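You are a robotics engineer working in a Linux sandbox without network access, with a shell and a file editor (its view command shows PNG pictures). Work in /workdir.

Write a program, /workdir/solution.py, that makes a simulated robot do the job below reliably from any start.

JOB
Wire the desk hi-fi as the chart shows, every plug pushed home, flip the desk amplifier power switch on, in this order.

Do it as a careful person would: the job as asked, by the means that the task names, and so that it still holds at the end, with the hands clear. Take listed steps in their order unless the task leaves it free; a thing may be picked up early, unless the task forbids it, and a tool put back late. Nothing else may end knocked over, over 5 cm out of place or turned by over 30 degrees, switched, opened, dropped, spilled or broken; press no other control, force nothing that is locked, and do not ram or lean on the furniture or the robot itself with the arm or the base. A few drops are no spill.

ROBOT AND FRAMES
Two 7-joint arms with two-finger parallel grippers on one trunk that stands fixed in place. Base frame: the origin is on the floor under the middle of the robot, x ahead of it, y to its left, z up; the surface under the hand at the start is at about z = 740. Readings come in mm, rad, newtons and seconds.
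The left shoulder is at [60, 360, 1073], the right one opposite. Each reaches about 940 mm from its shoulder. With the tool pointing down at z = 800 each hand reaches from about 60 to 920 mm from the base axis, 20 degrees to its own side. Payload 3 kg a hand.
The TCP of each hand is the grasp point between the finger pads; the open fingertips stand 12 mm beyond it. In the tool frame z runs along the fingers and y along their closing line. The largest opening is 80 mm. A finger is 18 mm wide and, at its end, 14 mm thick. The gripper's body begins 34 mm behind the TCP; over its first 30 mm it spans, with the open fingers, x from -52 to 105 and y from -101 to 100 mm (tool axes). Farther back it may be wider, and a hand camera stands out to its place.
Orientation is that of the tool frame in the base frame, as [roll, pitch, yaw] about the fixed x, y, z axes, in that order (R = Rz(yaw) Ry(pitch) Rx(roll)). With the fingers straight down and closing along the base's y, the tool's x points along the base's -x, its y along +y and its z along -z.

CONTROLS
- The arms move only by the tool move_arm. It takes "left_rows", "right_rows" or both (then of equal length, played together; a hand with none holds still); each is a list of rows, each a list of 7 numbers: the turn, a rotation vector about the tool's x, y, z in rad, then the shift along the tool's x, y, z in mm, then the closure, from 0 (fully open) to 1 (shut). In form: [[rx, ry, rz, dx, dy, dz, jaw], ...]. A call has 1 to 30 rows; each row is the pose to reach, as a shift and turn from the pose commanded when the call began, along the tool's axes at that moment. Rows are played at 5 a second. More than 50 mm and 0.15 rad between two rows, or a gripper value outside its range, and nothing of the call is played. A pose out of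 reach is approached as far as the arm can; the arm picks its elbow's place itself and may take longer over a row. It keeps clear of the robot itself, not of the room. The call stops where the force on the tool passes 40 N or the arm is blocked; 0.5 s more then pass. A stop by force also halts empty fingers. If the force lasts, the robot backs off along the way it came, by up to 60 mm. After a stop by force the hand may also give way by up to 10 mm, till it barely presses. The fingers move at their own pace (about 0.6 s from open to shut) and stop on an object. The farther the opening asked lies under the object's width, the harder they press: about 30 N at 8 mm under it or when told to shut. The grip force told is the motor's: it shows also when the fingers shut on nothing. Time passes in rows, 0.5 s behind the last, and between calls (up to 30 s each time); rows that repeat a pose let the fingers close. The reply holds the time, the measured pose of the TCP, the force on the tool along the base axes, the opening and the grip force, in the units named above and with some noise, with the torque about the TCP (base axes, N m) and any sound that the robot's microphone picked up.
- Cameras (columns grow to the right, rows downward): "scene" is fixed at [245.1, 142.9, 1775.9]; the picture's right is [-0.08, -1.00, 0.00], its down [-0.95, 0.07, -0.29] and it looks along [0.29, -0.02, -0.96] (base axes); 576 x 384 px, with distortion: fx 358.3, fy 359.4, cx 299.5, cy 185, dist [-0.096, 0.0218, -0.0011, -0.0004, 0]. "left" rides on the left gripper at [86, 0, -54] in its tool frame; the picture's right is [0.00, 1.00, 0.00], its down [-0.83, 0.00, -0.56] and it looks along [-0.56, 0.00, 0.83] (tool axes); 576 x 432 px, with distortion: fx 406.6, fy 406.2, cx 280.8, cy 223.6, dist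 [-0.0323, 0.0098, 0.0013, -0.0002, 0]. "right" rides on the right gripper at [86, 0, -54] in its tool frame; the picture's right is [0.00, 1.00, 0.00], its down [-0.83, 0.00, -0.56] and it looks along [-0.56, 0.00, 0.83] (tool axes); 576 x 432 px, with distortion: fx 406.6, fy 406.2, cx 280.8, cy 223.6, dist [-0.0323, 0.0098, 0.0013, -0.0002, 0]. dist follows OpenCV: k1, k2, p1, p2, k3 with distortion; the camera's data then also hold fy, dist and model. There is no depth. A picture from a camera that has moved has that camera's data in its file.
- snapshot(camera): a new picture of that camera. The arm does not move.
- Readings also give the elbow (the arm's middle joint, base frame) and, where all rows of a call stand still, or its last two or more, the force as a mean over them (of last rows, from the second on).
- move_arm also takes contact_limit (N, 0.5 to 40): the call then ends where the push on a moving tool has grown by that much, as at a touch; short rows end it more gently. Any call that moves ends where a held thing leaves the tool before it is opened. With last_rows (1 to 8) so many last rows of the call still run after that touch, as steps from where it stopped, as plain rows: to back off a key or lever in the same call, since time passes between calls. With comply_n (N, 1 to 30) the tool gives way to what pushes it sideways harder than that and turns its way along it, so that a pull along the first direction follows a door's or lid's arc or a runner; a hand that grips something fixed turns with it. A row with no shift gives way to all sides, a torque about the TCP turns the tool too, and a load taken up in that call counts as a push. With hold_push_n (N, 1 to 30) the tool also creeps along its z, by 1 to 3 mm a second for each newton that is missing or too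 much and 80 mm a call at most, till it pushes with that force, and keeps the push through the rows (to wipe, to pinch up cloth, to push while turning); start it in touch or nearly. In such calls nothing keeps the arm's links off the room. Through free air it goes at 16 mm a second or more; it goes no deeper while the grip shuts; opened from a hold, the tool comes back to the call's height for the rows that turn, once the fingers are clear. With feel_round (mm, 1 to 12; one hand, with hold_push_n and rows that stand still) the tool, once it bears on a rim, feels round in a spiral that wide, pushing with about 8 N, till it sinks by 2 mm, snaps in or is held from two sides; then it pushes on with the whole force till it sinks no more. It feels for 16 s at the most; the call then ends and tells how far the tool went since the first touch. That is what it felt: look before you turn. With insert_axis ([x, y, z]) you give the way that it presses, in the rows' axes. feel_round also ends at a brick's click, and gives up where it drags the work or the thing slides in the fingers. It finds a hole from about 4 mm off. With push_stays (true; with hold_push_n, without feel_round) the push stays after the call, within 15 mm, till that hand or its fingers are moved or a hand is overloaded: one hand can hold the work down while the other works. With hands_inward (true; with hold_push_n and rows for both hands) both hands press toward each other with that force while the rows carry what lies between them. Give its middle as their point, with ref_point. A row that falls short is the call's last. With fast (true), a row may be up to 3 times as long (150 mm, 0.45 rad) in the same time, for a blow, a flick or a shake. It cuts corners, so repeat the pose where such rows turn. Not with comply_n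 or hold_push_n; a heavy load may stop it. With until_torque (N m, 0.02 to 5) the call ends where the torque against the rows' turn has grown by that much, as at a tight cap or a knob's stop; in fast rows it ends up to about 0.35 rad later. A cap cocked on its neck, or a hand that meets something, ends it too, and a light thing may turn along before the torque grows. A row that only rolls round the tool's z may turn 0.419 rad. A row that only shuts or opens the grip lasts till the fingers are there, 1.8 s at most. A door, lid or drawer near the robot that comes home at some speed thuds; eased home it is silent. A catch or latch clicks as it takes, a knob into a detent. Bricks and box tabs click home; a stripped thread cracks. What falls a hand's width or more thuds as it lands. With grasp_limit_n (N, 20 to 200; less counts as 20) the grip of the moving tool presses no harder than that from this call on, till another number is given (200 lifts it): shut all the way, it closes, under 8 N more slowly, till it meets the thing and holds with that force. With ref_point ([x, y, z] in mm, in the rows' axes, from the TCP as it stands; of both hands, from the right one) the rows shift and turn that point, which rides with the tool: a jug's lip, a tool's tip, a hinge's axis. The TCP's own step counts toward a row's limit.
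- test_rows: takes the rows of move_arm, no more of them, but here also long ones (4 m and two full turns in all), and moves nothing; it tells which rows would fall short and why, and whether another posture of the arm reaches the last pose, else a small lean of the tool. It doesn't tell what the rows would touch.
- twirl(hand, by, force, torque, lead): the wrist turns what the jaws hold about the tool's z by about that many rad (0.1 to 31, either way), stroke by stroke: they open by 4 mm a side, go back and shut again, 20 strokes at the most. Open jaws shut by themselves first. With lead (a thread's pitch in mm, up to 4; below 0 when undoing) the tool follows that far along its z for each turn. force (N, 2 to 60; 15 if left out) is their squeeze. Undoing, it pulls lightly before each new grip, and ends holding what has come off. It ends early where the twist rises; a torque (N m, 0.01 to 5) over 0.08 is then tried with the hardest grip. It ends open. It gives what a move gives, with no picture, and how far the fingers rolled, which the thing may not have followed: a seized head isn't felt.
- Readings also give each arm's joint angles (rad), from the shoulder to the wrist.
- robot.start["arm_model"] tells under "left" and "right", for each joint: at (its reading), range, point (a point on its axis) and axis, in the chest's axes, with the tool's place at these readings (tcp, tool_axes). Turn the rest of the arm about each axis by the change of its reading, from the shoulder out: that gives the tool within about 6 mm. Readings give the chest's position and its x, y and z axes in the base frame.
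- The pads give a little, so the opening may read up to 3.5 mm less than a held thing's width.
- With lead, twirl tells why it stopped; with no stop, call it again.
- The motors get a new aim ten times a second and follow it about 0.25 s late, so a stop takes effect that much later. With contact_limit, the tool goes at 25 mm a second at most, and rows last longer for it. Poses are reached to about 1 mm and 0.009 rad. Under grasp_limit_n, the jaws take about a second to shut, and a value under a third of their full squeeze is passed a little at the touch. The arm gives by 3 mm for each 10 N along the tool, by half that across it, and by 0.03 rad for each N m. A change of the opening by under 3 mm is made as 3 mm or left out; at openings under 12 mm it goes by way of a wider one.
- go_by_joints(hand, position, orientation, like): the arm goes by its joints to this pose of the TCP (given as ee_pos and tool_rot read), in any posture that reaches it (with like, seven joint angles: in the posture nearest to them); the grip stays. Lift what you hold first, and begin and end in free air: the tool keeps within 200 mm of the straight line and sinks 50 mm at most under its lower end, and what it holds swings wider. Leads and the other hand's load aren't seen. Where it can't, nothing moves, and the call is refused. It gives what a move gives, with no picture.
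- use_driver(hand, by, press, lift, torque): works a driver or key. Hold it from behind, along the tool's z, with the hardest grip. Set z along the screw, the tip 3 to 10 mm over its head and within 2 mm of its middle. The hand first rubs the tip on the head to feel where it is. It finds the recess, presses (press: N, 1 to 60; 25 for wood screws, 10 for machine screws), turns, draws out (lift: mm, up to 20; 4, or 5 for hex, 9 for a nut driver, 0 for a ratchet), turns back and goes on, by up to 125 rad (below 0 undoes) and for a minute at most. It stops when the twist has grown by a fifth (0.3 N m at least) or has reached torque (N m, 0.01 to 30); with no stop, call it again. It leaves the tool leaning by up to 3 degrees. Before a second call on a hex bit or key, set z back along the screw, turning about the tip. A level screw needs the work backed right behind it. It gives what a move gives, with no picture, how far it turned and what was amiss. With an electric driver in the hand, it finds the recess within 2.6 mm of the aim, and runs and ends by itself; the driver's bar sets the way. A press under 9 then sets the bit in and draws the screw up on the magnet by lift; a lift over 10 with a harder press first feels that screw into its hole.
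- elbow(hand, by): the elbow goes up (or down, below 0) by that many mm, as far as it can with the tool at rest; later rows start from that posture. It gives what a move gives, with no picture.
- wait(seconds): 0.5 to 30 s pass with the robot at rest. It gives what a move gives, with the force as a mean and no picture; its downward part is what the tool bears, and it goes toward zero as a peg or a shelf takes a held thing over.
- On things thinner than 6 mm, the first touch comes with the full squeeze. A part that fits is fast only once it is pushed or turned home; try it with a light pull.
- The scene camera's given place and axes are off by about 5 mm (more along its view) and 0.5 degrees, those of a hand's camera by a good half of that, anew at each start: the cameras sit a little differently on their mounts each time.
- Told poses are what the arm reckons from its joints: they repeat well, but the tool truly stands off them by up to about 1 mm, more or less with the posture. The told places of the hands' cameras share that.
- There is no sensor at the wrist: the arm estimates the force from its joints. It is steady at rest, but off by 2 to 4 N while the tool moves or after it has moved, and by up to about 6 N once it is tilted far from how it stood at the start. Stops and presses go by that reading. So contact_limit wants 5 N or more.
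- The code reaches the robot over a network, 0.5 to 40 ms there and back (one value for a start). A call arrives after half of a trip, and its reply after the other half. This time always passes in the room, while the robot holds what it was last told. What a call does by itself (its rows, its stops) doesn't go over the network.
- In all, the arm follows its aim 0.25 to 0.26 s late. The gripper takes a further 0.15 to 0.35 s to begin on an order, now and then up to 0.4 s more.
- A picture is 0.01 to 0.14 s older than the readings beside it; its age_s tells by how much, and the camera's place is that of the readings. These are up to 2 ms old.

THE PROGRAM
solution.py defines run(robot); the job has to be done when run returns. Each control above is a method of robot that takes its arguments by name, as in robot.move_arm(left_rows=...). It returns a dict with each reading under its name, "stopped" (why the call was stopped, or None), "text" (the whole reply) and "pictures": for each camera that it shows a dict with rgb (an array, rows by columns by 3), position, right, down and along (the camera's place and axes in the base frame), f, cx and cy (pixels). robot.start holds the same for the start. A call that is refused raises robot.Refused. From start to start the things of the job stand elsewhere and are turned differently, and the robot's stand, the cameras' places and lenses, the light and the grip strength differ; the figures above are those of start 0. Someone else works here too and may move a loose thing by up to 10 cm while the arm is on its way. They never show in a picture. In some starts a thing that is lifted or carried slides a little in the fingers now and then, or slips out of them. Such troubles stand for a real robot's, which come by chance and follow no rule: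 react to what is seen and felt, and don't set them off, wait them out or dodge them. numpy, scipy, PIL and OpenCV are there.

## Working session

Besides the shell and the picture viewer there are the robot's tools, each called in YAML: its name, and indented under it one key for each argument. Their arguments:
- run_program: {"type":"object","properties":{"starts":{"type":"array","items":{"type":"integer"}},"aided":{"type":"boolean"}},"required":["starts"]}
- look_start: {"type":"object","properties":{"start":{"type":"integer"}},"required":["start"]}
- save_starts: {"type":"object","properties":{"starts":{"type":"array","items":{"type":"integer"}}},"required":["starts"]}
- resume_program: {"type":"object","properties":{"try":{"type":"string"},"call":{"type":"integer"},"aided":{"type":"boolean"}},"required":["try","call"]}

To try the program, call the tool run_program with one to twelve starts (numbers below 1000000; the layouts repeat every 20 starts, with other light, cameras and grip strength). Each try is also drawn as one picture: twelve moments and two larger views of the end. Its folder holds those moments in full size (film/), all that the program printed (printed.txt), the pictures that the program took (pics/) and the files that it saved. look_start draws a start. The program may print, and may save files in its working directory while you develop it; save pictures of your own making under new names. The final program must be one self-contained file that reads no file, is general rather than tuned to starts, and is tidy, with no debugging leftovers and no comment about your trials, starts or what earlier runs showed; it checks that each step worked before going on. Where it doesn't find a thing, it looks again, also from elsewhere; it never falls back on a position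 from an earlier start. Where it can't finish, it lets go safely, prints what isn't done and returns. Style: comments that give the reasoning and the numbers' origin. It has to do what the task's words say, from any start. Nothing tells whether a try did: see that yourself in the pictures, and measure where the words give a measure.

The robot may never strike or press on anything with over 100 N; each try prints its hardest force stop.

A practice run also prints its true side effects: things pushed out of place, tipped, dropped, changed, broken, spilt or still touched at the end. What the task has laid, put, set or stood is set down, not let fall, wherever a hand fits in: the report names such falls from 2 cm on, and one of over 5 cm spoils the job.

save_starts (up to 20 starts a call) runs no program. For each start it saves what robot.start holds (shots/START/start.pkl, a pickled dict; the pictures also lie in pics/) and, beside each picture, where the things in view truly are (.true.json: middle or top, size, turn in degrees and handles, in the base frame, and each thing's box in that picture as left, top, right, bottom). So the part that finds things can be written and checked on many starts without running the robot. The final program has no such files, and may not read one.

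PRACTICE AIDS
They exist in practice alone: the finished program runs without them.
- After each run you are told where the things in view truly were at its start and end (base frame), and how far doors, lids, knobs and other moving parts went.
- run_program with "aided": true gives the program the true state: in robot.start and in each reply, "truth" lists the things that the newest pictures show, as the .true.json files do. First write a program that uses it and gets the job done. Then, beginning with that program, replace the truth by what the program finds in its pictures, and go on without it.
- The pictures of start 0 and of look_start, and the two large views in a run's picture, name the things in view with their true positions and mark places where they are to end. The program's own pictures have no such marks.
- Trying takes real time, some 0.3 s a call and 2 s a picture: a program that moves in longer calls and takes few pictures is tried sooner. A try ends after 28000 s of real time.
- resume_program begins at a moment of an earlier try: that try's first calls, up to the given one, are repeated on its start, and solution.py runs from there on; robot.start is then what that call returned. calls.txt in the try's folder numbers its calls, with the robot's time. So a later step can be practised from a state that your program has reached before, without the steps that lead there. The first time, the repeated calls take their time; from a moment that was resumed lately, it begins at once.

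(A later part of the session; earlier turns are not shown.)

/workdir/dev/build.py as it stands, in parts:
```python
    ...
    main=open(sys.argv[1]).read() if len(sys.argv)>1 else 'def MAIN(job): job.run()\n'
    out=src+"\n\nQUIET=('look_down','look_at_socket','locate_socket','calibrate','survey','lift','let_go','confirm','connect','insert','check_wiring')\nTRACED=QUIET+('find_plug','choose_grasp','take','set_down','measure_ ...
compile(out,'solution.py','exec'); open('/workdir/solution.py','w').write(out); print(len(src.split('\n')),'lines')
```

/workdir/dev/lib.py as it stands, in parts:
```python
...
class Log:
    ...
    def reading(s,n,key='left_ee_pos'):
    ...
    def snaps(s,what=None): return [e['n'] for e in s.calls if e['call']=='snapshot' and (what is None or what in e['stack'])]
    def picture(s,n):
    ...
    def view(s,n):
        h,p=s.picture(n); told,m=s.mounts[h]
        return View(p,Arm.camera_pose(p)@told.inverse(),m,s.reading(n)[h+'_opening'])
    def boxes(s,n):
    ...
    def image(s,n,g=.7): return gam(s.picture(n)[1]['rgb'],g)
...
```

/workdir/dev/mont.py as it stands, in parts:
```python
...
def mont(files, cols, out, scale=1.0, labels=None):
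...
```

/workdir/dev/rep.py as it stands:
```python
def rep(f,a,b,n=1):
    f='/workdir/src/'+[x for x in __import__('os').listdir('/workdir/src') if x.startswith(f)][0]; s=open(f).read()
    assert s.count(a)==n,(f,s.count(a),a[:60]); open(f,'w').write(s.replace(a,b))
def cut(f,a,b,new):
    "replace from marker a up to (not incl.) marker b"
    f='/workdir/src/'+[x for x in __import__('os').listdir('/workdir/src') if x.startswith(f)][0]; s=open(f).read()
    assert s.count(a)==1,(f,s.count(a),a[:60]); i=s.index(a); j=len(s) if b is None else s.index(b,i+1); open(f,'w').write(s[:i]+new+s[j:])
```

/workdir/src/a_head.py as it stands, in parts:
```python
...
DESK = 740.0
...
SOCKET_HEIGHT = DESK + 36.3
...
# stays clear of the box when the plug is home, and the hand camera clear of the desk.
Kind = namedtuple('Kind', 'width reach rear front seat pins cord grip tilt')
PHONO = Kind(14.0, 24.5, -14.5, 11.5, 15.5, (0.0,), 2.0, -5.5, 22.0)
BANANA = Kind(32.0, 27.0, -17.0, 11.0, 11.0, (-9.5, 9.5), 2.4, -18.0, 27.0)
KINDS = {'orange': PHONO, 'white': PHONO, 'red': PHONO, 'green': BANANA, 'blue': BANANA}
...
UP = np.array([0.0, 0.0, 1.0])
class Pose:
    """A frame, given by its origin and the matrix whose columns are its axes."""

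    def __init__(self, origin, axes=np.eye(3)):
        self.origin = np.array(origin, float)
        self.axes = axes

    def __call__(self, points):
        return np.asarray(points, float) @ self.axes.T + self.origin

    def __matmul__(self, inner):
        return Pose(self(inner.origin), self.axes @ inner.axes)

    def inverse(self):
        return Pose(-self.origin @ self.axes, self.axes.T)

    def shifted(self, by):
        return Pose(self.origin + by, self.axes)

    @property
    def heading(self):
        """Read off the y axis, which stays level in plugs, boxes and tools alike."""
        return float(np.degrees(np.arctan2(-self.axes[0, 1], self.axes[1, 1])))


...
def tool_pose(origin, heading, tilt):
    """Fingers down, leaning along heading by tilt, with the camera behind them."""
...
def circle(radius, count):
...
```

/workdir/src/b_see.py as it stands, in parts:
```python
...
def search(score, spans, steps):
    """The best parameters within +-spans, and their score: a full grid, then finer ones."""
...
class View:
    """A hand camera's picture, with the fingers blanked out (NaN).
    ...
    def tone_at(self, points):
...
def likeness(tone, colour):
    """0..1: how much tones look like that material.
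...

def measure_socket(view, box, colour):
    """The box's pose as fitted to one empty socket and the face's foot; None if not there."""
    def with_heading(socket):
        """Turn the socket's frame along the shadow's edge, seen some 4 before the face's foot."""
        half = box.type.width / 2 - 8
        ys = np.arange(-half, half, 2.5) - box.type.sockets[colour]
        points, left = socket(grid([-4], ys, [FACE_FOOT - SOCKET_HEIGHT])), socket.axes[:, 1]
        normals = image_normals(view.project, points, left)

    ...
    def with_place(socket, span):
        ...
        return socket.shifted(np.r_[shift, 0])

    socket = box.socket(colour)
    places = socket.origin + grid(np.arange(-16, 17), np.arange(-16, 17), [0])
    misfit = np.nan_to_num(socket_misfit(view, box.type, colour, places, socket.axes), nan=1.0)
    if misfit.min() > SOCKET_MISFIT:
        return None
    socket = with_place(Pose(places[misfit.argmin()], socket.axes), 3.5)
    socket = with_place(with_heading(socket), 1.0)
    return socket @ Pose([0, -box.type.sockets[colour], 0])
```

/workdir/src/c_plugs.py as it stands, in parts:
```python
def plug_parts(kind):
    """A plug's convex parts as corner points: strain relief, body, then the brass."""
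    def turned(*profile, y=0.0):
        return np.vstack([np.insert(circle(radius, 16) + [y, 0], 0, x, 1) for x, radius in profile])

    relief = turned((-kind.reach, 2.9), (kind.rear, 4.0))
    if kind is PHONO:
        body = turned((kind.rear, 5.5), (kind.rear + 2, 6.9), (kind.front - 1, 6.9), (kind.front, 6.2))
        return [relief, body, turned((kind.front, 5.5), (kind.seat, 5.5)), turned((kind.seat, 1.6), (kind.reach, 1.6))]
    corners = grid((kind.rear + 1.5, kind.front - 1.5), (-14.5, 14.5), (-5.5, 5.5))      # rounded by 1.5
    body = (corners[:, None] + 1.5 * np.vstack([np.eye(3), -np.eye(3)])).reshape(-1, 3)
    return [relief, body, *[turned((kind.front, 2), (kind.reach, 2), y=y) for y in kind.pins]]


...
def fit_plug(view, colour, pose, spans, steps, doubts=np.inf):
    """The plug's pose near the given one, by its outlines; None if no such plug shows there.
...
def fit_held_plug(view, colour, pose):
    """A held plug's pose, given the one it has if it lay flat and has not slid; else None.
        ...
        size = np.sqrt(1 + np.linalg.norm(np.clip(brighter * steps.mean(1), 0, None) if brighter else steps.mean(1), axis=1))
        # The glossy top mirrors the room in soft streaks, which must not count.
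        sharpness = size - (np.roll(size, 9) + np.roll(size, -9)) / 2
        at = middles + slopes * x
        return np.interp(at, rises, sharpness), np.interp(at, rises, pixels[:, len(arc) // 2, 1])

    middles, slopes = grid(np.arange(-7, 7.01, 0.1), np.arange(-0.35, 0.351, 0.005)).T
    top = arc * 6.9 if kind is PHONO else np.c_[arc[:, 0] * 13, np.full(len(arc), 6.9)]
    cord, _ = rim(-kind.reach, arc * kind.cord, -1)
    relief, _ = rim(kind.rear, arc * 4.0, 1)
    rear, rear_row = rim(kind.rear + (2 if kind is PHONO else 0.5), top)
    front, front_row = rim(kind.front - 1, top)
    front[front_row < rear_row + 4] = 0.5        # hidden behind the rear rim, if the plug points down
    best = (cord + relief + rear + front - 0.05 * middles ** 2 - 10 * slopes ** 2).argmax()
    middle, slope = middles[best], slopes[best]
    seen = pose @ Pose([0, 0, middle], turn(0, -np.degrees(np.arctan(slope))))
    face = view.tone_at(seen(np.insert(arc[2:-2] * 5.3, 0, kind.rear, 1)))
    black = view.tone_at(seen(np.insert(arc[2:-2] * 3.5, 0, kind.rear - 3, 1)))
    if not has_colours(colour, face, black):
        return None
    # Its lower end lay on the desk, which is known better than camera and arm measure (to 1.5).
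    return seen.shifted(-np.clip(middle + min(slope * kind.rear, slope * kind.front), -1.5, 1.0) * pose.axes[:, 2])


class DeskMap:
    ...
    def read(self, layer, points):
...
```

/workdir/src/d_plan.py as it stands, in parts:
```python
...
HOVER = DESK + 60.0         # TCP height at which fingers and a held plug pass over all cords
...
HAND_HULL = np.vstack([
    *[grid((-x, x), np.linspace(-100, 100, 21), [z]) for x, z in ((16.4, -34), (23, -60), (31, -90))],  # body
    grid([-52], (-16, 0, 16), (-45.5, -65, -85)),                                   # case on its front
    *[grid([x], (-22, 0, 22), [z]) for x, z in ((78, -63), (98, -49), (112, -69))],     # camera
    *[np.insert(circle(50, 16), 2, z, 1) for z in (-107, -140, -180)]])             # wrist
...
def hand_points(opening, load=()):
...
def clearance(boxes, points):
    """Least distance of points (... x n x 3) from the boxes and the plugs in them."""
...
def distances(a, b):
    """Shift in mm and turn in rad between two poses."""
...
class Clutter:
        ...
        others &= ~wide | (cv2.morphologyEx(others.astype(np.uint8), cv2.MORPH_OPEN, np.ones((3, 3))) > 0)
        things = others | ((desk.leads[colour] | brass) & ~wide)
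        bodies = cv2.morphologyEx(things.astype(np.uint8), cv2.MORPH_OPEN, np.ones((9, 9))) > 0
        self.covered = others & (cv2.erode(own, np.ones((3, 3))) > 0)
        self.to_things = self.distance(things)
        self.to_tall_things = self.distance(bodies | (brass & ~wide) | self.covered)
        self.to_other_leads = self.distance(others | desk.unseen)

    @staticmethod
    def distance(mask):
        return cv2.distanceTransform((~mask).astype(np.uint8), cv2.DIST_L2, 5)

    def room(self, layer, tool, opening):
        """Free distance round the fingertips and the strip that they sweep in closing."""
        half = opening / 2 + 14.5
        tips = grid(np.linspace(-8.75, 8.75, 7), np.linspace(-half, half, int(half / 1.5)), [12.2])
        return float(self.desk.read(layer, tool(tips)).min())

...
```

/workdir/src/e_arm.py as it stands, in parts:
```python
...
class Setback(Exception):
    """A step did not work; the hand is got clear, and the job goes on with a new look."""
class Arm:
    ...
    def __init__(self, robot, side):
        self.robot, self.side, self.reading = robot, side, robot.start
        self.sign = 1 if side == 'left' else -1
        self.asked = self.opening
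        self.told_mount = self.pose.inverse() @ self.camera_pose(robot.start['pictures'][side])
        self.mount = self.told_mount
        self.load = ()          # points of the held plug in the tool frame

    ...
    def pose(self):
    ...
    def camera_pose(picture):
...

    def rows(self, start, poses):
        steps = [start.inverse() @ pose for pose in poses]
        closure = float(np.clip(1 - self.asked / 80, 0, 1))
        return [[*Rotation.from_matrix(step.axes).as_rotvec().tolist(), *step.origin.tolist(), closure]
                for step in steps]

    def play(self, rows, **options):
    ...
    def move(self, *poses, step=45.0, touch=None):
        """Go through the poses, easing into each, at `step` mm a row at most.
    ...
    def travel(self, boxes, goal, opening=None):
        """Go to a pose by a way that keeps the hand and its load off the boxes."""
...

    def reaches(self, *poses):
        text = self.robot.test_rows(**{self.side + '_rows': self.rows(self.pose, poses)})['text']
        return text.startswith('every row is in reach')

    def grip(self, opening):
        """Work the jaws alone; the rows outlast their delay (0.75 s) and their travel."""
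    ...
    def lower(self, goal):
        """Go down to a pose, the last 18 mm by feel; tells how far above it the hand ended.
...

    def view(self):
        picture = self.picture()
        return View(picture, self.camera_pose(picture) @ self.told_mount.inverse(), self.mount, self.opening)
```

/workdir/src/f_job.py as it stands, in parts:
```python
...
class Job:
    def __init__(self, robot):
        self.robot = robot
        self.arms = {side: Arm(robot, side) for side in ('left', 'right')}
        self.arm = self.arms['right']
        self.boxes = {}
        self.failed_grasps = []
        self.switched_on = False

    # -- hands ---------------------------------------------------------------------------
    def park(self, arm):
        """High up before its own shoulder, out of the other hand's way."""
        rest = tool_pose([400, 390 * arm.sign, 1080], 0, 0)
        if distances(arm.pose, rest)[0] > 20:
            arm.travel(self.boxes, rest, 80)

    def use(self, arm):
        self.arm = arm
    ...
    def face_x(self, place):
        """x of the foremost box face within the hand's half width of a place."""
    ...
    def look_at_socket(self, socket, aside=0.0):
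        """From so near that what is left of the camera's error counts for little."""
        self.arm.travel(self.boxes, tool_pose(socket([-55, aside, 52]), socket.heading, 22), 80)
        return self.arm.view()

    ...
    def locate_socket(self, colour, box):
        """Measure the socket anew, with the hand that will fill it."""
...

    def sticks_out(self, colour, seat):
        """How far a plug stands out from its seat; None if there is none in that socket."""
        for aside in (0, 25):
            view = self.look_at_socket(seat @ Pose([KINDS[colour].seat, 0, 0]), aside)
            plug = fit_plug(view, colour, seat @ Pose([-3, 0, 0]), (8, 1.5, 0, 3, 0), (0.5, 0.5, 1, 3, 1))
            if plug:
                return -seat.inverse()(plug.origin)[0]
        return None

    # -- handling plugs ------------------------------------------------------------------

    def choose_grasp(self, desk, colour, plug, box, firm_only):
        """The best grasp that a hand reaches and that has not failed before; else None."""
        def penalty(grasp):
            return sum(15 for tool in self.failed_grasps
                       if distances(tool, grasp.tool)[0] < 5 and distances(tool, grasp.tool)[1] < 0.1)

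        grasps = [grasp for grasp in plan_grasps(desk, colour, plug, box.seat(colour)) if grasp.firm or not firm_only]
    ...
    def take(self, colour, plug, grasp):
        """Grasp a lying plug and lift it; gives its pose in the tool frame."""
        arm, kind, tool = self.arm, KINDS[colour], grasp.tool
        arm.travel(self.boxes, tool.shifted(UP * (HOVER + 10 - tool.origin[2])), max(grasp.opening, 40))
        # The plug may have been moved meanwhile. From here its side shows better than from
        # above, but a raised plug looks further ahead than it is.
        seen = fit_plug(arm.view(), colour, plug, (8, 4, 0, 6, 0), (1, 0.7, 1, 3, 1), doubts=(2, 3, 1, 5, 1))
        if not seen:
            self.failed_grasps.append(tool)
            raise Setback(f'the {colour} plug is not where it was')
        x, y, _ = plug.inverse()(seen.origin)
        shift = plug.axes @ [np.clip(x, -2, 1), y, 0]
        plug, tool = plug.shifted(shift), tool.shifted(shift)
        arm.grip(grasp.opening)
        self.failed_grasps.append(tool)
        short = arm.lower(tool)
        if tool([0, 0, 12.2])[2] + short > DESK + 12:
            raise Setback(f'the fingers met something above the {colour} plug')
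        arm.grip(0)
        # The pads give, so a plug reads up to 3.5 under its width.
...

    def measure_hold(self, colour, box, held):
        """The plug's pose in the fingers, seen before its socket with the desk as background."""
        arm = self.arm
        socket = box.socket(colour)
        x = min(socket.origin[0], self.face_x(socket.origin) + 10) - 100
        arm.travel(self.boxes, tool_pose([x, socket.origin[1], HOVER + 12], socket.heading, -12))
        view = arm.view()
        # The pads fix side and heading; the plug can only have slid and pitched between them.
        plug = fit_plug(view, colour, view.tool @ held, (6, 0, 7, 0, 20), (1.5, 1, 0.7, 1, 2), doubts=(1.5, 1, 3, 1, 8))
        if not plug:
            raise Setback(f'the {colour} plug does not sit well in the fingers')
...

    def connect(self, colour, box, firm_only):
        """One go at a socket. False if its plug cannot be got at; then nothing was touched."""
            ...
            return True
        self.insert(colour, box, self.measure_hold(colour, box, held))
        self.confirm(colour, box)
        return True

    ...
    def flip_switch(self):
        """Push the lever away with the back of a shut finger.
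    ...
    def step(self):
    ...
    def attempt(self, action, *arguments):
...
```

```bash
cd /workdir && cat > /tmp/b.py <<'E'
exec(open('/workdir/dev/lib.py').read())
np.set_printoptions(linewidth=200,precision=2,suppress=True)
for run in ('009_start4','009_start10'):
  L=Log(run)
  if run.endswith('4'): print([j['range'] for j in L.calls[0]['arm_model']['left']['joints']] if 'joints' in L.calls[0]['arm_model']['left'] else L.calls[0]['arm_model']['left'])
  for h in ('left','right'):
    Q=np.array([c[h+'_joint angles'] for c in L.calls if h+'_elbow' in c]); E=np.array([c[h+'_elbow'] for c in L.calls if h+'_elbow' in c])
    print(run,h,Q.min(0),Q.max(0),E.min(0),E.max(0))
  print([(c['n'],np.round(c['left_elbow']).astype(int).tolist()) for c in L.calls if 'left_elbow' in c and 'look_down' in c['stack']][::3])
E
python3 /tmp/b.py
```

```text
{'at': [0.4222, -0.12915, 0.10838, 1.95983, 0.01012, 1.31214, 0.52342], 'range': [[-2.86234, 2.86234], [-1.72788, 1.72788], [-2.86234, 2.86234], [0.10472, 3.03687], [-2.86234, 2.86234], [-0.57596, 3.12414], [-3.64774, 2.07694]], 'point': [[60.0, 360.0, 0.0], [60.0, 360.0, 0.0], [22.9, 376.7, 313.4], [93.4, 335.2, 323.9], [432.1, 137.3, 304.8], [432.1, 137.3, 304.8], [508.2, 93.5, 197.6]], 'axis': [[0.0, 0.0, -1.0], [0.4098, 0.9122, 0.0], [0.1176, -0.0528, -0.9917], [0.5052, 0.8629, 0.0139], [-0.8357, 0.4851, 0.2575], [0.503, 0.8643, 0.0042], [-0.0005, -0.0046, 1.0]], 'slides': [False, False, False, False, False, False, False], 'tcp': [508.2, 93.9, 97.6], 'tool_axes': [[-1.0, 0.0036, -0.0005], [0.0036, 1.0, 0.0046], [0.0005, 0.0046, -1.0]]}
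009_start4 left [ 0.27 -0.67 -2.47  1.67 -0.44 -0.43 -1.05] [2.28 1.17 0.14 2.69 2.35 1.66 1.1 ] [ -65.    46.  1150.9] [ 242.   403.  1397.1]
009_start4 right [-0.02 -0.71 -0.48  1.71 -0.83 -0.39 -0.05] [1.02 0.69 0.43 2.67 0.27 1.41 1.54] [ -75.  -432.  1265.9] [ 273. -168. 1399.]
[(11, [194, 309, 1366]), (81, [190, 293, 1365]), (148, [172, 234, 1353]), (194, [170, 170, 1315]), (225, [-26, 176, 1329]), (298, [166, 164, 1312]), (372, [-28, 177, 1329]), (413, [161, 131, 1283]), (440, [163, 134, 1285]), (491, [164, 136, 1286]), (550, [162, 136, 1288])]
009_start10 left [ 0.07 -0.67 -2.49  1.44 -0.65 -0.46 -0.57] [2.31 1.17 0.31 2.7  1.38 1.72 1.89] [ -70.9   45.2 1154.9] [ 273.1  378.9 1398.1]
009_start10 right [-0.03 -1.   -0.82  1.53 -0.68 -0.12 -0.43] [1.51 0.75 0.3  2.67 0.62 1.56 2.05] [ -71.2 -583.9 1257. ] [ 274.9 -104.  1393.9]
[(11, [234, 306, 1344]), (66, [230, 315, 1348]), (110, [210, 255, 1344]), (173, [197, 206, 1327]), (204, [204, 161, 1288]), (254, [203, 185, 1309]), (284, [209, 138, 1260]), (347, [211, 138, 1259]), (410, [211, 137, 1258]), (473, [212, 138, 1257])]
```

View /workdir/runs/009_start10/film.png

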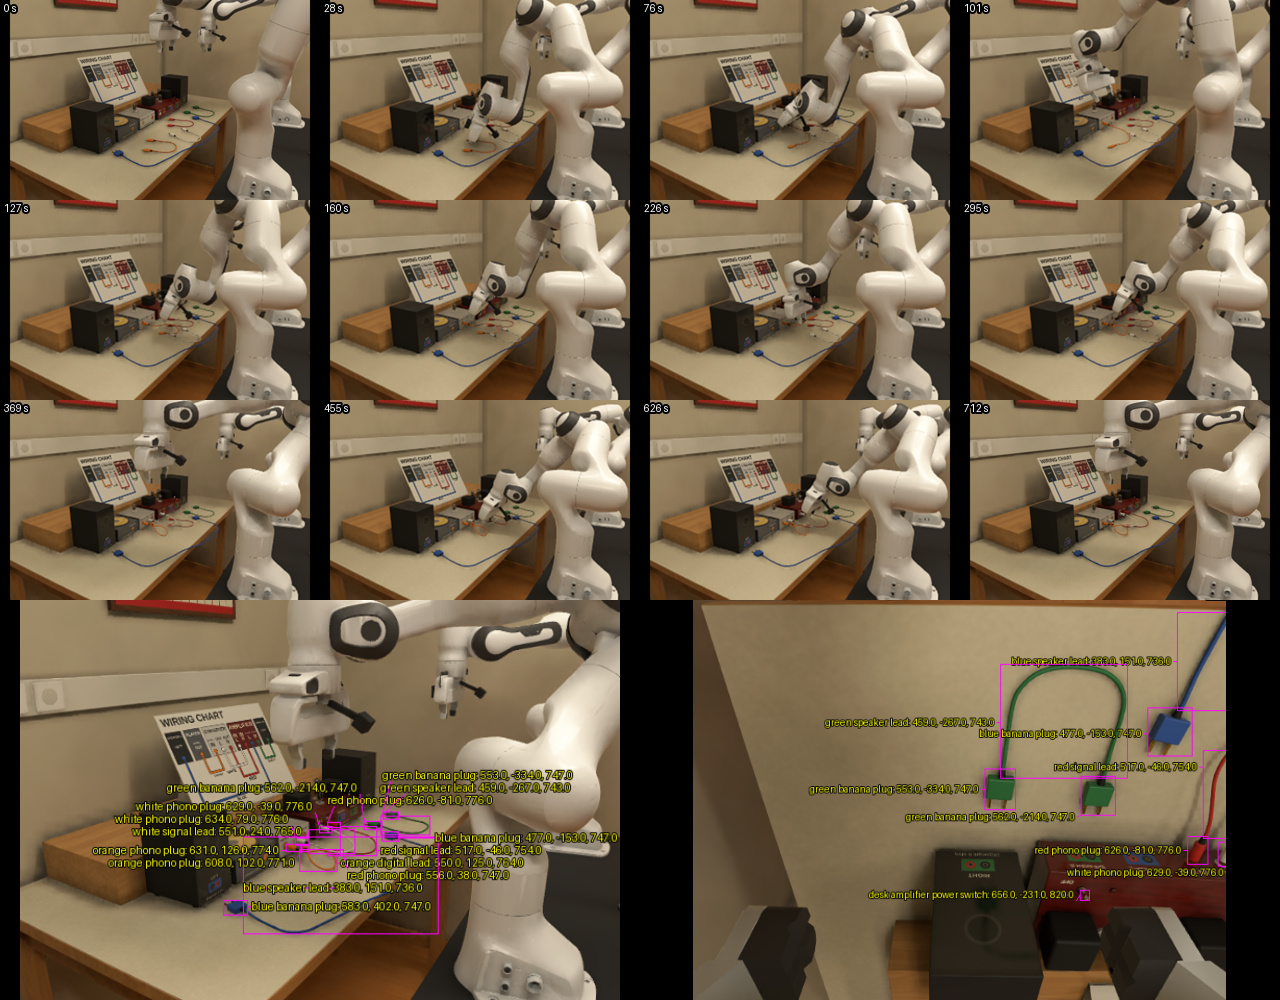

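```bash
cd /workdir && cat > /tmp/e.py <<'E'
exec(open('/workdir/dev/rep.py').read())
rep('a',"'width reach rear front seat pins cord grip tilt'","'width reach rear front seat pins relief grip tilt'")
rep('a',"(0.0,), 2.0, -5.5","(0.0,), 4.0, -5.5")
rep('a',"(-9.5, 9.5), 2.4, -18.0","(-9.5, 9.5), 4.6, -18.0")
rep('c',"(kind.rear, 4.0))","(kind.rear, kind.relief))")
rep('c',"arc * kind.cord, -1","arc * 2.5, -1")
rep('c',"rim(kind.rear, arc * 4.0, 1)","rim(kind.rear, arc * kind.relief, 1)")
rep('c',"rim(kind.rear + (2 if kind is PHONO else 0.5), top)","rim(kind.rear + 1.3, top)")
rep('c',"arc[2:-2] * 5.3","arc[2:-2] * 5.6")
rep('b','''    socket = with_place(with_heading(socket), 1.0)
''','''    socket = with_place(with_heading(socket), 1.0)
    if not socket_is_open(view, colour, socket):
        return None
''')
rep('b','def measure_socket','''def socket_is_open(view, colour, socket):
    """Whether its middle shows: a phono socket's dark hole, a speaker socket's red disc."""
    def ring(radius, y=0.0):
        return np.median(view.tone_at(socket(np.insert(circle(radius, 8) + [y, 0], 0, 0, 1))), 0)

    if KINDS[colour] is PHONO:
        return ring(3.6)[2] - ring(0.8)[2] > 0.2
    return likeness(ring(4.8, BANANA.pins[0]), 'red') > 0.3


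def measure_socket''')
cut('e',"    def view(self):",None,'''    def view(self):
        return View(self.picture(), self.pose, self.mount, self.opening)


''')
rep('e',"""        self.told_mount = self.pose.inverse() @ self.camera_pose(robot.start['pictures'][side])
        self.mount = self.told_mount
""","""        told = robot.start['pictures'][side]
        axes = np.array([told['right'], told['down'], told['along']], float).T
        self.mount = self.told_mount = self.pose.inverse() @ Pose(told['position'], axes)
""")
cut('e',"    @staticmethod\n    def camera_pose","    def rows","")
rep('e',"    def reaches(self",'''    def unwind(self):
        """Back to the posture of the start, the tool staying put: over many moves the elbow creeps inwards."""
        like = np.array(self.robot.start[self.side + '_joint angles'])
        if abs(self.reading[self.side + '_joint angles'] - like)[[0, 2, 4]].max() > 0.9:
            self.reading = self.robot.go_by_joints(
                hand=self.side, position=self.pose.origin.tolist(), like=like.tolist(),
                orientation=list(self.reading[self.side + '_tool_rot']))

    def reaches(self''')
rep('f',"""            arm.travel(self.boxes, rest, 80)
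""","""            arm.travel(self.boxes, rest, 80)
            self.attempt(arm.unwind)
""")
rep('f',"""        self.failed_grasps = []
""","""        self.failed_grasps = []
        self.missed_plug = Pose([0, 0, 0])
""")
rep('f',"socket([-55, aside, 52]), socket.heading, 22)","socket([-62, aside, 60]), socket.heading, 8)")
cut('f',"    def sticks_out","    # -- handling plugs",'''    def sticks_out(self, colour, box):
        """How far a plug stands out from its seat; None if the socket is empty, NaN if neither shows."""
        seat = box.filled[colour]
        for aside in (0, 25, -25):
            view = self.look_at_socket(seat @ Pose([KINDS[colour].seat, 0, 0]), aside)
            if measure_socket(view, box, colour):
                return None
            plug = fit_plug(view, colour, seat @ Pose([-3, 0, 0]), (9, 3, 0, 3, 0), (0.5, 0.5, 1, 3, 1))
            if plug:
                return -seat.inverse()(plug.origin)[0]
        return np.nan

''')
rep('f',"""        if not seen:
            self.failed_grasps.append(tool)
            raise Setback(f'the {colour} plug is not where it was')
        x, y, _ = plug.inverse()(seen.origin)
""","""        # If it is missed twice in one place, it has stayed there and only a cord hides it.
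        if not seen and distances(plug, self.missed_plug)[0] > 4:
            self.missed_plug = plug
            raise Setback(f'the {colour} plug does not show where it was')
        x, y, _ = plug.inverse()((seen or plug).origin)
""")
cut('f',"    def measure_hold","    def connect",'''    def measure_hold(self, colour, box, held, aside):
        """The plug's pose in the fingers, seen before its socket against the desk; None if hidden."""
        arm, socket = self.arm, box.socket(colour)
        x = min(socket.origin[0], self.face_x(socket.origin) + 10) - 100
        arm.travel(self.boxes, tool_pose([x, socket.origin[1] + aside, HOVER + 12], socket.heading, -12))
        if arm.opening < KINDS[colour].width - 4:
            arm.load = ()
            raise Setback(f'the {colour} plug slipped out of the fingers')
        view = arm.view()
        plug = fit_held_plug(view, colour, view.tool @ held)
        return plug and view.tool.inverse() @ plug

    def push(self, seat, **options):
        """Push along a socket's axis, with more than the 25 N that plugs take; tells what was heard."""
        arm = self.arm
        inward = (arm.pose.axes.T @ seat.axes[:, 0]).tolist()
        arm.play(arm.rows(arm.pose, [arm.pose] * 10), hold_push_n=29, insert_axis=inward, **options)
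        return arm.heard_snap

    def insert(self, colour, box, gripped):
        """Feel the held plug into its socket and let go of it; tells whether it snapped home."""
        arm, kind, seat = self.arm, KINDS[colour], box.seat(colour)
        inward, pin = seat.axes[:, 0], kind.reach - kind.seat
        for go, (aside, rise) in enumerate(((0, 0), (15, -2), (-15, 2))):
            held = self.measure_hold(colour, box, gripped, aside)
            if not held and go:     # at first it may only be a cord lying across that hides it
                raise Setback(f'the {colour} plug has turned in the fingers')
            held = held or gripped
            arm.load = [held(part) for part in plug_parts(kind)]
            home = seat @ held.inverse()
            if clearance(self.boxes, home(hand_points(arm.opening))) < 0 or home(HAND_HULL)[:, 2].min() < DESK + 15:
                raise Setback(f'the {colour} plug sits too askew in the fingers')
            # The face's distance is the least sure of all measures, to about 5.
            arm.travel(self.boxes, home.shifted(-(pin + 22) * inward))
            arm.move(home.shifted(-(pin + 9) * inward + rise * UP), step=8.0)
            snapped = self.push(seat, feel_round=4)
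            if not snapped and 'sank' in (arm.reading['stopped'] or ''):
                view = arm.view()
                plug = fit_held_plug(view, colour, view.tool @ held)
                entered = plug and abs(plug.origin[2] - SOCKET_HEIGHT) < 4 and abs(plug.axes[2, 0]) < 0.17
            else:
                entered = snapped
            if entered:
                snapped = snapped or self.push(seat)
                self.let_go(colour, box, seat)
                return snapped
            arm.move(arm.pose.shifted(-25 * inward), step=8.0)
        raise Setback(f'the {colour} plug did not find its socket')

    def let_go(self, colour, box, seat):
        arm = self.arm
        arm.grip(KINDS[colour].width + 11)
        arm.load = ()
        box.filled[colour] = seat
        arm.move(arm.pose.shifted(-4 * seat.axes[:, 0] + 30 * UP), step=15.0)

    def press_home(self, colour, box, out):
        """Push on the back of a plug's body, the fingers round its strain relief: so they cannot slip."""
        arm, kind, seat = self.arm, KINDS[colour], box.filled[colour]
        # The fingers' leading corners are 13 ahead of the TCP and 7 to 8 under it.
        tool = tool_pose(seat([kind.rear - out - 13 - 4, 0, 7]), seat.heading, kind.tilt)
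        arm.travel(self.boxes, tool.shifted(30 * UP), 24)
        if arm.lower(tool) > 4:
            raise Setback(f'the fingers met something above the {colour} plug')
        arm.grip(2 * kind.relief + 1)
        snapped = self.push(seat)
        arm.move(arm.pose.shifted(-12 * seat.axes[:, 0]), step=5.0)
        arm.grip(24)
        arm.move(arm.pose.shifted(30 * UP), step=15.0)
        return snapped

    def confirm(self, colour, box, snapped=True):
        """See that a plug is home; press it if there is a doubt, strike it off if it has gone."""
        out = self.sticks_out(colour, box)
        if out is None:
            del box.filled[colour]
            raise Setback(f'the {colour} plug is not in the {box.name}')
        if not (snapped and out < 2.5):       # 2.5 is what the look is good for
            self.press_home(colour, box, np.nan_to_num(out, nan=3.0))

''')
rep('f',"""        self.insert(colour, box, self.measure_hold(colour, box, held))
        self.confirm(colour, box)
""","""        self.confirm(colour, box, self.insert(colour, box, held))
""")
rep('e',"    def rows(self",'''    @property
    def heard_snap(self):
        return bool(re.search(r'heard:.*(snap|click)', self.reading['text']))

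    def rows(self''')
E
python3 /tmp/e.py; python3 /tmp/h.py 009_start4 009_start10 2>&1 | grep fit | awk '{print $2,$(NF-7),$(NF-6),$(NF-2),$NF}' | tr '\n' ';'
sed -i "s/return View(p,Arm.camera_pose(p)@told.inverse(),m,/return View(p,rtool(s.reading(n),h),m,/" dev/lib.py;  python3 /tmp/h.py 009_start4 009_start10 2>&1 | grep fit | awk '{print $2,$(NF-7),$(NF-6),$(NF-2),$NF}' | tr '\n' ';'
```

```text
24 dp -0 0.1 0.3;45 dp 3 0.6 2.9;66 dp 2 0.6 2.9;94 dp -0 0.1 0.6;115 dp 2 0.5 2.6;136 dp 2 0.5 2.3;161 dp 0 0.2 1.1;185 dp -0 0.0 -0.0;209 dp -0 0.0 -0.0;238 dp 0 0.1 0.6;261 dp -0 -0.3 0.9;286 dp 0 -0.2 0.6;311 dp 0 0.1 0.6;336 dp 0 0.3 1.4;361 dp 0 0.2 1.1;387 dp -1 0.0 -0.0;504 dp 0 -0.5 1.1;542 dp 2 -0.1 3.1;563 dp 6 0.4 6.0;24 dp 0 0.0 -0.0;45 dp 9 1.7 8.5;81 dp -0 0.0 -0.0;102 dp -0 0.1 0.3;123 dp -0 0.1 -0.3;144 dp -0 0.0 -0.0;165 dp -0 0.0 -0.0;186 dp 8 1.4 7.1;219 dp 0 0.1 -0.6;244 dp 0 0.1 0.3;274 dp -0 0.2 -0.9;
```

```bash
cd /workdir && cat > dev/m_sw.py <<'E'
def MAIN(job):
    job.step()
    amp=job.boxes['amplifier']
    # weak push first, so that press_home has work to do
    orig=Job.push
    def weak(self,seat,**o):
        if 'press_home' in _STACK: return orig(self,seat,**o)
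        arm=self.arm; inward=(arm.pose.axes.T@seat.axes[:,0]).tolist()
        arm.play(arm.rows(arm.pose,[arm.pose]*10),hold_push_n=5,insert_axis=inward,**o); return arm.heard_snap
    Job.push=weak
    for c,b in (('red','amplifier'),('green','right speaker')):
        job.attempt(job.connect,c,job.boxes[b],False) or job.attempt(job.get_clear)
        if c in job.boxes[b].filled: job.sticks_out(c,job.boxes[b])
    job.use(job.arms['right']); job.locate_socket('green',amp)
    job.flip_switch()
    job.arm.travel(job.boxes,tool_pose(amp.pose([-70,-60,110]),amp.pose.heading,0),80); job.arm.view()
E
sed -i "s/'flip_switch',/'flip_switch','press_home',/" dev/build.py; python3 dev/build.py dev/m_sw.py
```

```text
1306 lines
```

run_program:
  starts: [0,10,13]
  aided: true

```text
start 0: the program ran to its end; ended at 153 s after 107 calls; force stops 0; side effects: none; picture: runs/010_start0/film.png
truly, at the start (base frame, mm): orange digital lead middle [509.0, 333.0, 743.0]; orange phono plug middle [568.0, 409.0, 747.0], turned -69.0 degrees; orange phono plug middle [603.0, 315.0, 747.0], turned -69.0 degrees; white signal lead middle [495.0, 145.0, 743.0]; white phono plug middle [535.0, 230.0, 747.0], turned -53.0 degrees; white phono plug middle [589.0, 158.0, 747.0], turned -53.0 degrees; red signal lead middle [493.0, -67.0, 743.0]; red phono plug middle [536.0, 17.0, 747.0], turned -55.0 degrees; red phono plug middle [587.0, -57.0, 747.0], turned -55.0 degrees; blue speaker lead middle [328.0, 194.0, 684.0]; blue banana plug middle [436.0, -99.0, 747.0], turned -98.0 degrees; green speaker lead middle [435.0, -172.0, 743.0]; green banana plug middle [544.0, -120.0, 747.0], turned -100.0 degrees; green banana plug middle [523.0, -239.0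, 747.0], turned -100.0 degrees; desk amplifier power switch middle [673.0, -125.0, 820.0], turned to -0.0 degrees (shut 0.0, open 36.0); desk converter middle [724.0, 180.0, 799.0], turned -90.0 degrees
truly, at the end (base frame, mm): orange digital lead middle [509.0, 333.0, 743.0]; orange phono plug middle [568.0, 409.0, 747.0], turned -69.0 degrees; orange phono plug middle [603.0, 315.0, 747.0], turned -69.0 degrees; white signal lead middle [495.0, 145.0, 743.0]; white phono plug middle [535.0, 230.0, 747.0], turned -53.0 degrees; white phono plug middle [589.0, 158.0, 747.0], turned -53.0 degrees; red signal lead middle [541.0, 46.0, 744.0]; red phono plug middle [607.0, 47.0, 747.0], turned -123.0 degrees; red phono plug middle [628.0, 22.0, 765.0], turned -86.0 degrees; blue speaker lead middle [328.0, 194.0, 684.0]; blue banana plug middle [471.0, 465.0, 747.0], turned -89.0 degrees; blue banana plug middle [436.0, -99.0, 747.0], turned -98.0 degrees; green speaker lead middle [505.0, -232.0, 753.0]; green banana plug middle [550.0, -123.0, 747.0], turned -68.0 degrees; green banana plug middle [633.0, -267.0, 776.0], turned -90.0 degrees; desk amplifier power switch middle [679.0, -125.0, 820.0], turned to 36.0 degrees (shut 0.0, open 36.0)
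truly, parts that move: desk amplifier power switch turns from 0 (shut) to 36 (open) degrees: -0 at the start, -0 to 36 on the way, 36 at the end
Setback: stopped in row 3 (right hand): the held thing left the tool; the commanded pose is now the measured one
0 [-24.04647515  -0.38629227  20.8       ] [-2.1 -0.2 -1.1] []
1 [-23.04647515   0.61370773  20.7       ] [-2.1  0.  -0.4] []
2 [-21.84647515   0.41370773  19.9       ] [-0.7  1.2 -0.7] []
3 [-2.10464751e+01  1.37077313e-02  2.07000000e+01] [-0.9  1.9  0.8] []
4 [-20.24647515   0.41370773  20.3       ] [-0.8  1.5  0.7] []
5 [-19.44647515   0.41370773  20.6       ] [-2.7  1.7 -0.3] []
6 [-17.94647515   0.21370773  21.        ] [-4.5  2.4  1. ] []
7 [-16.64647515  -0.78629227  20.7       ] [-3.6  1.8  1.1] []
8 [-16.44647515   0.41370773  20.2       ] [-1.3  0.8  0.2] []
9 [-1.42464751e+01  1.37077313e-02  1.97000000e+01] [-1.8  1.2  0.7] ['heard: click']
10 [-14.04647515  -0.18629227  20.8       ] [-0.7  1.3 -0.3] []
11 [-13.64647515   0.71370773  20.8       ] [-1.7  1.3 -0.2] []
12 [-12.14647515  -0.48629227  20.9       ] [-3.   0.   1.7] []
13 [-11.54647515  -0.38629227  20.4       ] [-5.1 -1.3  3.3] []
calls 107 robot time 153.2 real 193

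start 10: the program ran to its end; ended at 151 s after 104 calls; force stops 0; side effects: none; picture: runs/010_start10/film.png
truly, at the start (base frame, mm): orange digital lead middle [441.0, 241.0, 743.0]; orange phono plug middle [495.0, 320.0, 747.0], turned -66.0 degrees; orange phono plug middle [536.0, 229.0, 747.0], turned -65.0 degrees; white signal lead middle [388.0, 100.0, 743.0]; white phono plug middle [480.0, 122.0, 747.0], turned -106.0 degrees; white phono plug middle [456.0, 34.0, 747.0], turned -105.0 degrees; red signal lead middle [492.0, -54.0, 743.0]; red phono plug middle [547.0, 22.0, 747.0], turned -64.0 degrees; red phono plug middle [586.0, -59.0, 747.0], turned -64.0 degrees; blue speaker lead middle [383.0, 151.0, 736.0]; blue banana plug middle [583.0, 402.0, 747.0], turned -101.0 degrees; blue banana plug middle [477.0, -153.0, 747.0], turned -101.0 degrees; green speaker lead middle [459.0, -267.0, 743.0]; green banana plug middle [562.0, -214.0, 747.0], turned -94.0 degrees; green banana plug middle [553.0, -334.0, 747.0], turned -94.0 degrees; desk amplifier power switch middle [656.0, -231.0, 820.0], turned to -0.0 degrees (shut 0.0, open 36.0)
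truly, at the end (base frame, mm): orange digital lead middle [441.0, 241.0, 743.0]; orange phono plug middle [495.0, 320.0, 747.0], turned -66.0 degrees; orange phono plug middle [536.0, 229.0, 747.0], turned -65.0 degrees; white signal lead middle [388.0, 100.0, 743.0]; white phono plug middle [480.0, 122.0, 747.0], turned -106.0 degrees; white phono plug middle [456.0, 34.0, 747.0], turned -105.0 degrees; red signal lead middle [514.0, -57.0, 752.0]; red phono plug middle [548.0, 28.0, 747.0], turned -58.0 degrees; red phono plug middle [624.0, -80.0, 774.0], turned -92.0 degrees; blue speaker lead middle [383.0, 151.0, 736.0]; blue banana plug middle [583.0, 402.0, 747.0], turned -101.0 degrees; blue banana plug middle [477.0, -153.0, 747.0], turned -101.0 degrees; green speaker lead middle [511.0, -313.0, 754.0]; green banana plug middle [566.0, -216.0, 747.0], turned -71.0 degrees; green banana plug middle [638.0, -358.0, 776.0], turned -91.0 degrees; desk amplifier power switch middle [663.0, -231.0, 820.0], turned to 36.0 degrees (shut 0.0, open 36.0)
truly, parts that move: desk amplifier power switch turns from 0 (shut) to 36 (open) degrees: -0 at the start, -0 to 36 on the way, 36 at the end
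0 [-23.90206017   2.40449299  20.2       ] [-2.  -2.  -1.7] []
1 [-22.80206017   2.30449299  20.3       ] [-2.  -2.3 -2.2] []
2 [-21.90206017   2.40449299  21.2       ] [-2.2 -2.6 -1.3] []
3 [-21.10206017   2.10449299  20.        ] [-1.4 -2.6 -1.3] []
4 [-20.30206017   1.80449299  20.4       ] [-4.  -1.4 -2.9] []
5 [-19.30206017   1.90449299  20.7       ] [-6.7 -1.8 -1.4] []
6 [-16.70206017   1.60449299  21.4       ] [-4.3 -1.  -0.4] []
7 [-17.30206017   1.40449299  20.3       ] [-2.1 -1.9  0. ] []
8 [-16.10206017   1.20449299  20.        ] [-2.3 -3.7 -0.5] []
9 [-15.80206017   1.30449299  20.        ] [-3.3 -4.3 -2.1] []
10 [-13.00206017   1.80449299  21.3       ] [-2.4 -3.4 -0.8] ['heard: click']
11 [-12.80206017   1.80449299  21.3       ] [-2.  -0.7  0.4] []
12 [-12.60206017   1.60449299  20.9       ] [-2.9 -0.5  2.6] []
13 [-11.80206017   1.40449299  20.5       ] [-6.6  0.4  3.9] []
calls 104 robot time 151.1 real 197

start 13: the program ran to its end; ended at 82 s after 58 calls; force stops 0; side effects: none; picture: runs/010_start13/film.png
truly, at the start (base frame, mm): orange digital lead middle [562.0, 190.0, 743.0]; orange phono plug middle [635.0, 252.0, 747.0], turned -81.0 degrees; orange phono plug middle [650.0, 153.0, 747.0], turned -81.0 degrees; white signal lead middle [655.0, 56.0, 743.0]; white phono plug middle [744.0, 86.0, 747.0], turned -100.0 degrees; white phono plug middle [729.0, -3.0, 747.0], turned -99.0 degrees; red signal lead middle [599.0, -13.0, 745.0]; red phono plug middle [682.0, 32.0, 747.0], turned -90.0 degrees; red phono plug middle [681.0, -58.0, 747.0], turned -91.0 degrees; blue speaker lead middle [527.0, 101.0, 736.0]; blue banana plug middle [623.0, 404.0, 747.0], turned -80.0 degrees; blue banana plug middle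 [720.0, -153.0, 747.0], turned -80.0 degrees; green speaker lead middle [631.0, -261.0, 743.0]; green banana plug middle [738.0, -218.0, 747.0], turned -99.0 degrees; green banana plug middle [718.0, -337.0, 747.0], turned -99.0 degrees; desk amplifier power switch middle [823.0, -183.0, 820.0], turned to -0.0 degrees (shut 0.0, open 36.0)
truly, at the end (base frame, mm): orange digital lead middle [562.0, 190.0, 743.0]; orange phono plug middle [635.0, 252.0, 747.0], turned -81.0 degrees; orange phono plug middle [650.0, 153.0, 747.0], turned -81.0 degrees; white signal lead middle [655.0, 56.0, 743.0]; white phono plug middle [744.0, 86.0, 747.0], turned -100.0 degrees; white phono plug middle [729.0, -3.0, 747.0], turned -99.0 degrees; red signal lead middle [599.0, -13.0, 745.0]; red phono plug middle [682.0, 32.0, 747.0], turned -90.0 degrees; red phono plug middle [681.0, -58.0, 747.0], turned -91.0 degrees; blue speaker lead middle [527.0, 101.0, 736.0]; blue banana plug middle [623.0, 404.0, 747.0], turned -80.0 degrees; blue banana plug middle [720.0, -153.0, 747.0], turned -80.0 degrees; green speaker lead middle [632.0, -262.0, 743.0]; green banana plug middle [738.0, -218.0, 747.0], turned -99.0 degrees; green banana plug middle [722.0, -336.0, 747.0], turned -99.0 degrees; desk amplifier power switch middle [830.0, -183.0, 820.0], turned to 36.0 degrees (shut 0.0, open 36.0)
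truly, parts that move: desk amplifier power switch turns from 0 (shut) to 36 (open) degrees: -0 at the start, -0 to 36 on the way, 36 at the end
Setback: the left hand fell short of its aim
Setback: stopped in row 5 (right hand): the held thing left the tool; the commanded pose is now the measured one
0 [-24.43003273  -0.25025616  20.5       ] [ 0.7  0.3 -0.9] []
1 [-22.13003273   0.04974384  20.6       ] [ 2.  -0.1 -0.4] []
2 [-22.03003273   0.14974384  20.8       ] [ 2.   0.  -0.4] []
3 [-21.23003273  -0.45025616  20.1       ] [ 3.5 -1.3  1.5] []
4 [-20.13003273  -1.05025616  20.4       ] [ 1.5 -0.3  2.8] []
5 [-19.63003273  -1.05025616  20.5       ] [ 0.1 -1.1  2.6] []
6 [-17.93003273  -1.25025616  21.        ] [-3.3 -2.6  3.1] []
7 [-16.13003273   0.64974384  20.7       ] [ 0.1 -0.2  2.5] []
8 [-16.43003273   1.04974384  19.9       ] [0.8 2.4 1. ] []
9 [-15.63003273  -0.35025616  20.3       ] [-2.8  2.7  0.9] []
10 [-13.23003273  -0.85025616  20.7       ] [1.  0.9 0.7] ['heard: click']
11 [-13.13003273  -0.05025616  20.4       ] [2.2 0.5 0.3] []
12 [-12.53003273   0.04974384  20.7       ] [0.9 1.4 0.9] []
13 [-11.83003273  -0.15025616  20.4       ] [-1.7  1.9  1.7] []
calls 58 robot time 81.7 real 75
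```

```bash
cd /workdir && for s in 0 10 13; do echo == $s; cut -c1-260 runs/010_start$s/trace.txt; done; cat > /tmp/b.py <<'E'
exec(open('/workdir/dev/lib.py').read())
ims=[]
for r in ('010_start0','010_start13'):
    L=Log(r); ims+=[L.image(n) for n in L.snaps()[-3:]]
mont(ims,3,'view/a.png',.9)
E
python3 /tmp/b.py
```

```text
== 0
#9-14 find_plug red amplifier -> [P(586.2,-57.3,747.0 h34 p-0) .]
#14-15 choose_grasp . red P(586.2,-57.3,747.0 h34 p-0) amplifier False -> G(c4 P(581.4,-59.7,755.5 h24 p22) o34 firm=True)
#17-24 take red P(586.2,-57.3,747.0 h34 p-0) G(c4 P(581.4,-59.7,755.5 h24 p22) o34 firm=True) -> [P(-1.3,-0.0,10.1 h-0 p-22) True]
#24-26 measure_hold red amplifier P(-1.3,-0.0,10.1 h-0 p-22) 0 -> P(-1.3,-0.0,10.1 h-0 p-22)
   #29 ['insert'] stopped in row 10 (right hand): it sank and bears again, or is held from two sides; the commanded pose is now the measured one ['the right tool went since the first touch: [1.9, 0.6, -2.2]']
#33-35 sticks_out red amplifier -> 11.1
#39-40 push P(632.2,23.2,776.3 h-0 p-0) -> False
   #41 ['press_home'] stopped in row 3 (right hand): the held thing left the tool; the commanded pose is now the measured one []
#35-41 press_home red amplifier 11.1 !! stopped in row 3 (right hand): the held thing left the tool; the commanded pose is now the measured one
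#33-41 confirm red amplifier False !! stopped in row 3 (right hand): the held thing left the tool; the commanded pose is now the measured one
#8-41 connect red amplifier False !! stopped in row 3 (right hand): the held thing left the tool; the commanded pose is now the measured one
#41-42 get_clear  -> None
#42-48 sticks_out red amplifier -> None
#48-51 find_plug green right speaker -> [P(522.7,-238.3,747.0 h-10 p-0) .]
#51-52 choose_grasp . green P(522.7,-238.3,747.0 h-10 p-0) right speaker False -> G(c8 P(505.0,-235.3,755.7 h-10 p27) o48 firm=True)
#54-61 take green P(522.7,-238.3,747.0 h-10 p-0) G(c8 P(505.0,-235.3,755.7 h-10 p27) o48 firm=True) -> [P(-11.4,0.0,15.9 h0 p-27) True]
#61-63 measure_hold green right speaker P(-11.4,0.0,15.9 h0 p-27) 0 -> P(-11.4,0.0,15.9 h0 p-27)
   #66 ['insert'] stopped in row 10 (right hand): it sank and bears again, or is held from two sides; the commanded pose is now the measured one ['the right tool went since the first touch: [5.3, 0.1, 0.8]']
#70-72 sticks_out green right speaker -> 6.2
   #77 ['push'] None ['heard: snap']
#76-77 push P(631.1,-266.8,776.3 h-1 p-0) -> True
#72-80 press_home green right speaker 6.2 -> True
#80-82 sticks_out green right speaker -> -0.2
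   #98 ['flip_switch'] None ['heard: click']
#84-105 flip_switch  -> None
== 10
#9-12 find_plug red amplifier -> [P(586.4,-58.3,747.0 h25 p-0) .]
#12-13 choose_grasp . red P(586.4,-58.3,747.0 h25 p-0) amplifier False -> G(c3 P(581.4,-60.6,755.5 h25 p22) o30 firm=True)
#15-22 take red P(586.4,-58.3,747.0 h25 p-0) G(c3 P(581.4,-60.6,755.5 h25 p22) o30 firm=True) -> [P(-1.7,-0.0,9.9 h-0 p-22) True]
#22-24 measure_hold red amplifier P(-1.7,-0.0,9.9 h-0 p-22) 0 -> P(-1.7,-0.0,9.9 h-0 p-22)
   #27 ['insert'] stopped in row 10 (right hand): it sank and bears again, or is held from two sides; the commanded pose is now the measured one ['the right tool went since the first touch: [1.3, -0.4, 1.5]']
#31-33 sticks_out red amplifier -> 9.4
#37-38 push P(627.1,-81.0,776.3 h-3 p-0) -> False
#33-41 press_home red amplifier 9.4 -> False
#41-43 sticks_out red amplifier -> 6.0
#43-46 find_plug green right speaker -> [P(554.6,-333.6,747.0 h-4 p-0) .]
#46-47 choose_grasp . green P(554.6,-333.6,747.0 h-4 p-0) right speaker False -> G(c8 P(536.7,-332.3,755.7 h-4 p27) o48 firm=True)
#49-56 take green P(554.6,-333.6,747.0 h-4 p-0) G(c8 P(536.7,-332.3,755.7 h-4 p27) o48 firm=True) -> [P(-12.2,-0.0,16.1 h-0 p-27) True]
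#56-58 measure_hold green right speaker P(-12.2,-0.0,16.1 h-0 p-27) 0 -> P(-12.2,-0.0,16.0 h-0 p-26)
   #61 ['insert'] stopped in row 10 (right hand): it sank and bears again, or is held from two sides; the commanded pose is now the measured one ['the right tool went since the first touch: [5.0, 0.5, 0.4]']
#65-67 sticks_out green right speaker -> 5.1
   #72 ['push'] None ['heard: snap']
#71-72 push P(639.2,-356.9,776.3 h-1 p-0) -> True
#67-75 press_home green right speaker 5.1 -> True
#75-77 sticks_out green right speaker -> -0.6
   #96 ['flip_switch'] None ['heard: click']
#81-102 flip_switch  -> None
== 13
   #10 reach: right hand would fall short: row 1 (row 1: the arm is stretched; short by 21.0 mm and 0.0 rad; no clear postur
#11-12 look_down [674.8   7.  776.3] !! the left hand fell short of its aim
#9-12 find_plug red amplifier !! the left hand fell short of its aim
#8-12 connect red amplifier False !! the left hand fell short of its aim
#12-12 get_clear  -> None
#13-16 find_plug green right speaker -> [P(718.0,-336.4,747.0 h-9 p-0) .]
#16-17 choose_grasp . green P(718.0,-336.4,747.0 h-9 p-0) right speaker False -> G(c8 P(700.2,-333.5,755.7 h-9 p27) o48 firm=True)
   #26 ['lift'] stopped in row 5 (right hand): the held thing left the tool; the commanded pose is now the measured one []
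#25-26 lift  !! stopped in row 5 (right hand): the held thing left the tool; the commanded pose is now the measured one
#19-26 take green P(718.0,-336.4,747.0 h-9 p-0) G(c8 P(700.2,-333.5,755.7 h-9 p27) o48 firm=True) !! stopped in row 5 (right hand): the held thing left the tool; the commanded pose is now the measured one
#12-26 connect green right speaker False !! stopped in row 5 (right hand): the held thing left the tool; the commanded pose is now the measured one
   #29 ['set_down'] stopped in row 6 (right hand): the force on the tool changed by as much as was asked; the commanded pose now lies on the row's line, as far along as t []
#26-32 set_down P(700.9,-333.6,755.5 h-9 p22) -> None
#26-33 get_clear  -> None
   #50 ['flip_switch'] None ['heard: click']
#35-56 flip_switch  -> None
```

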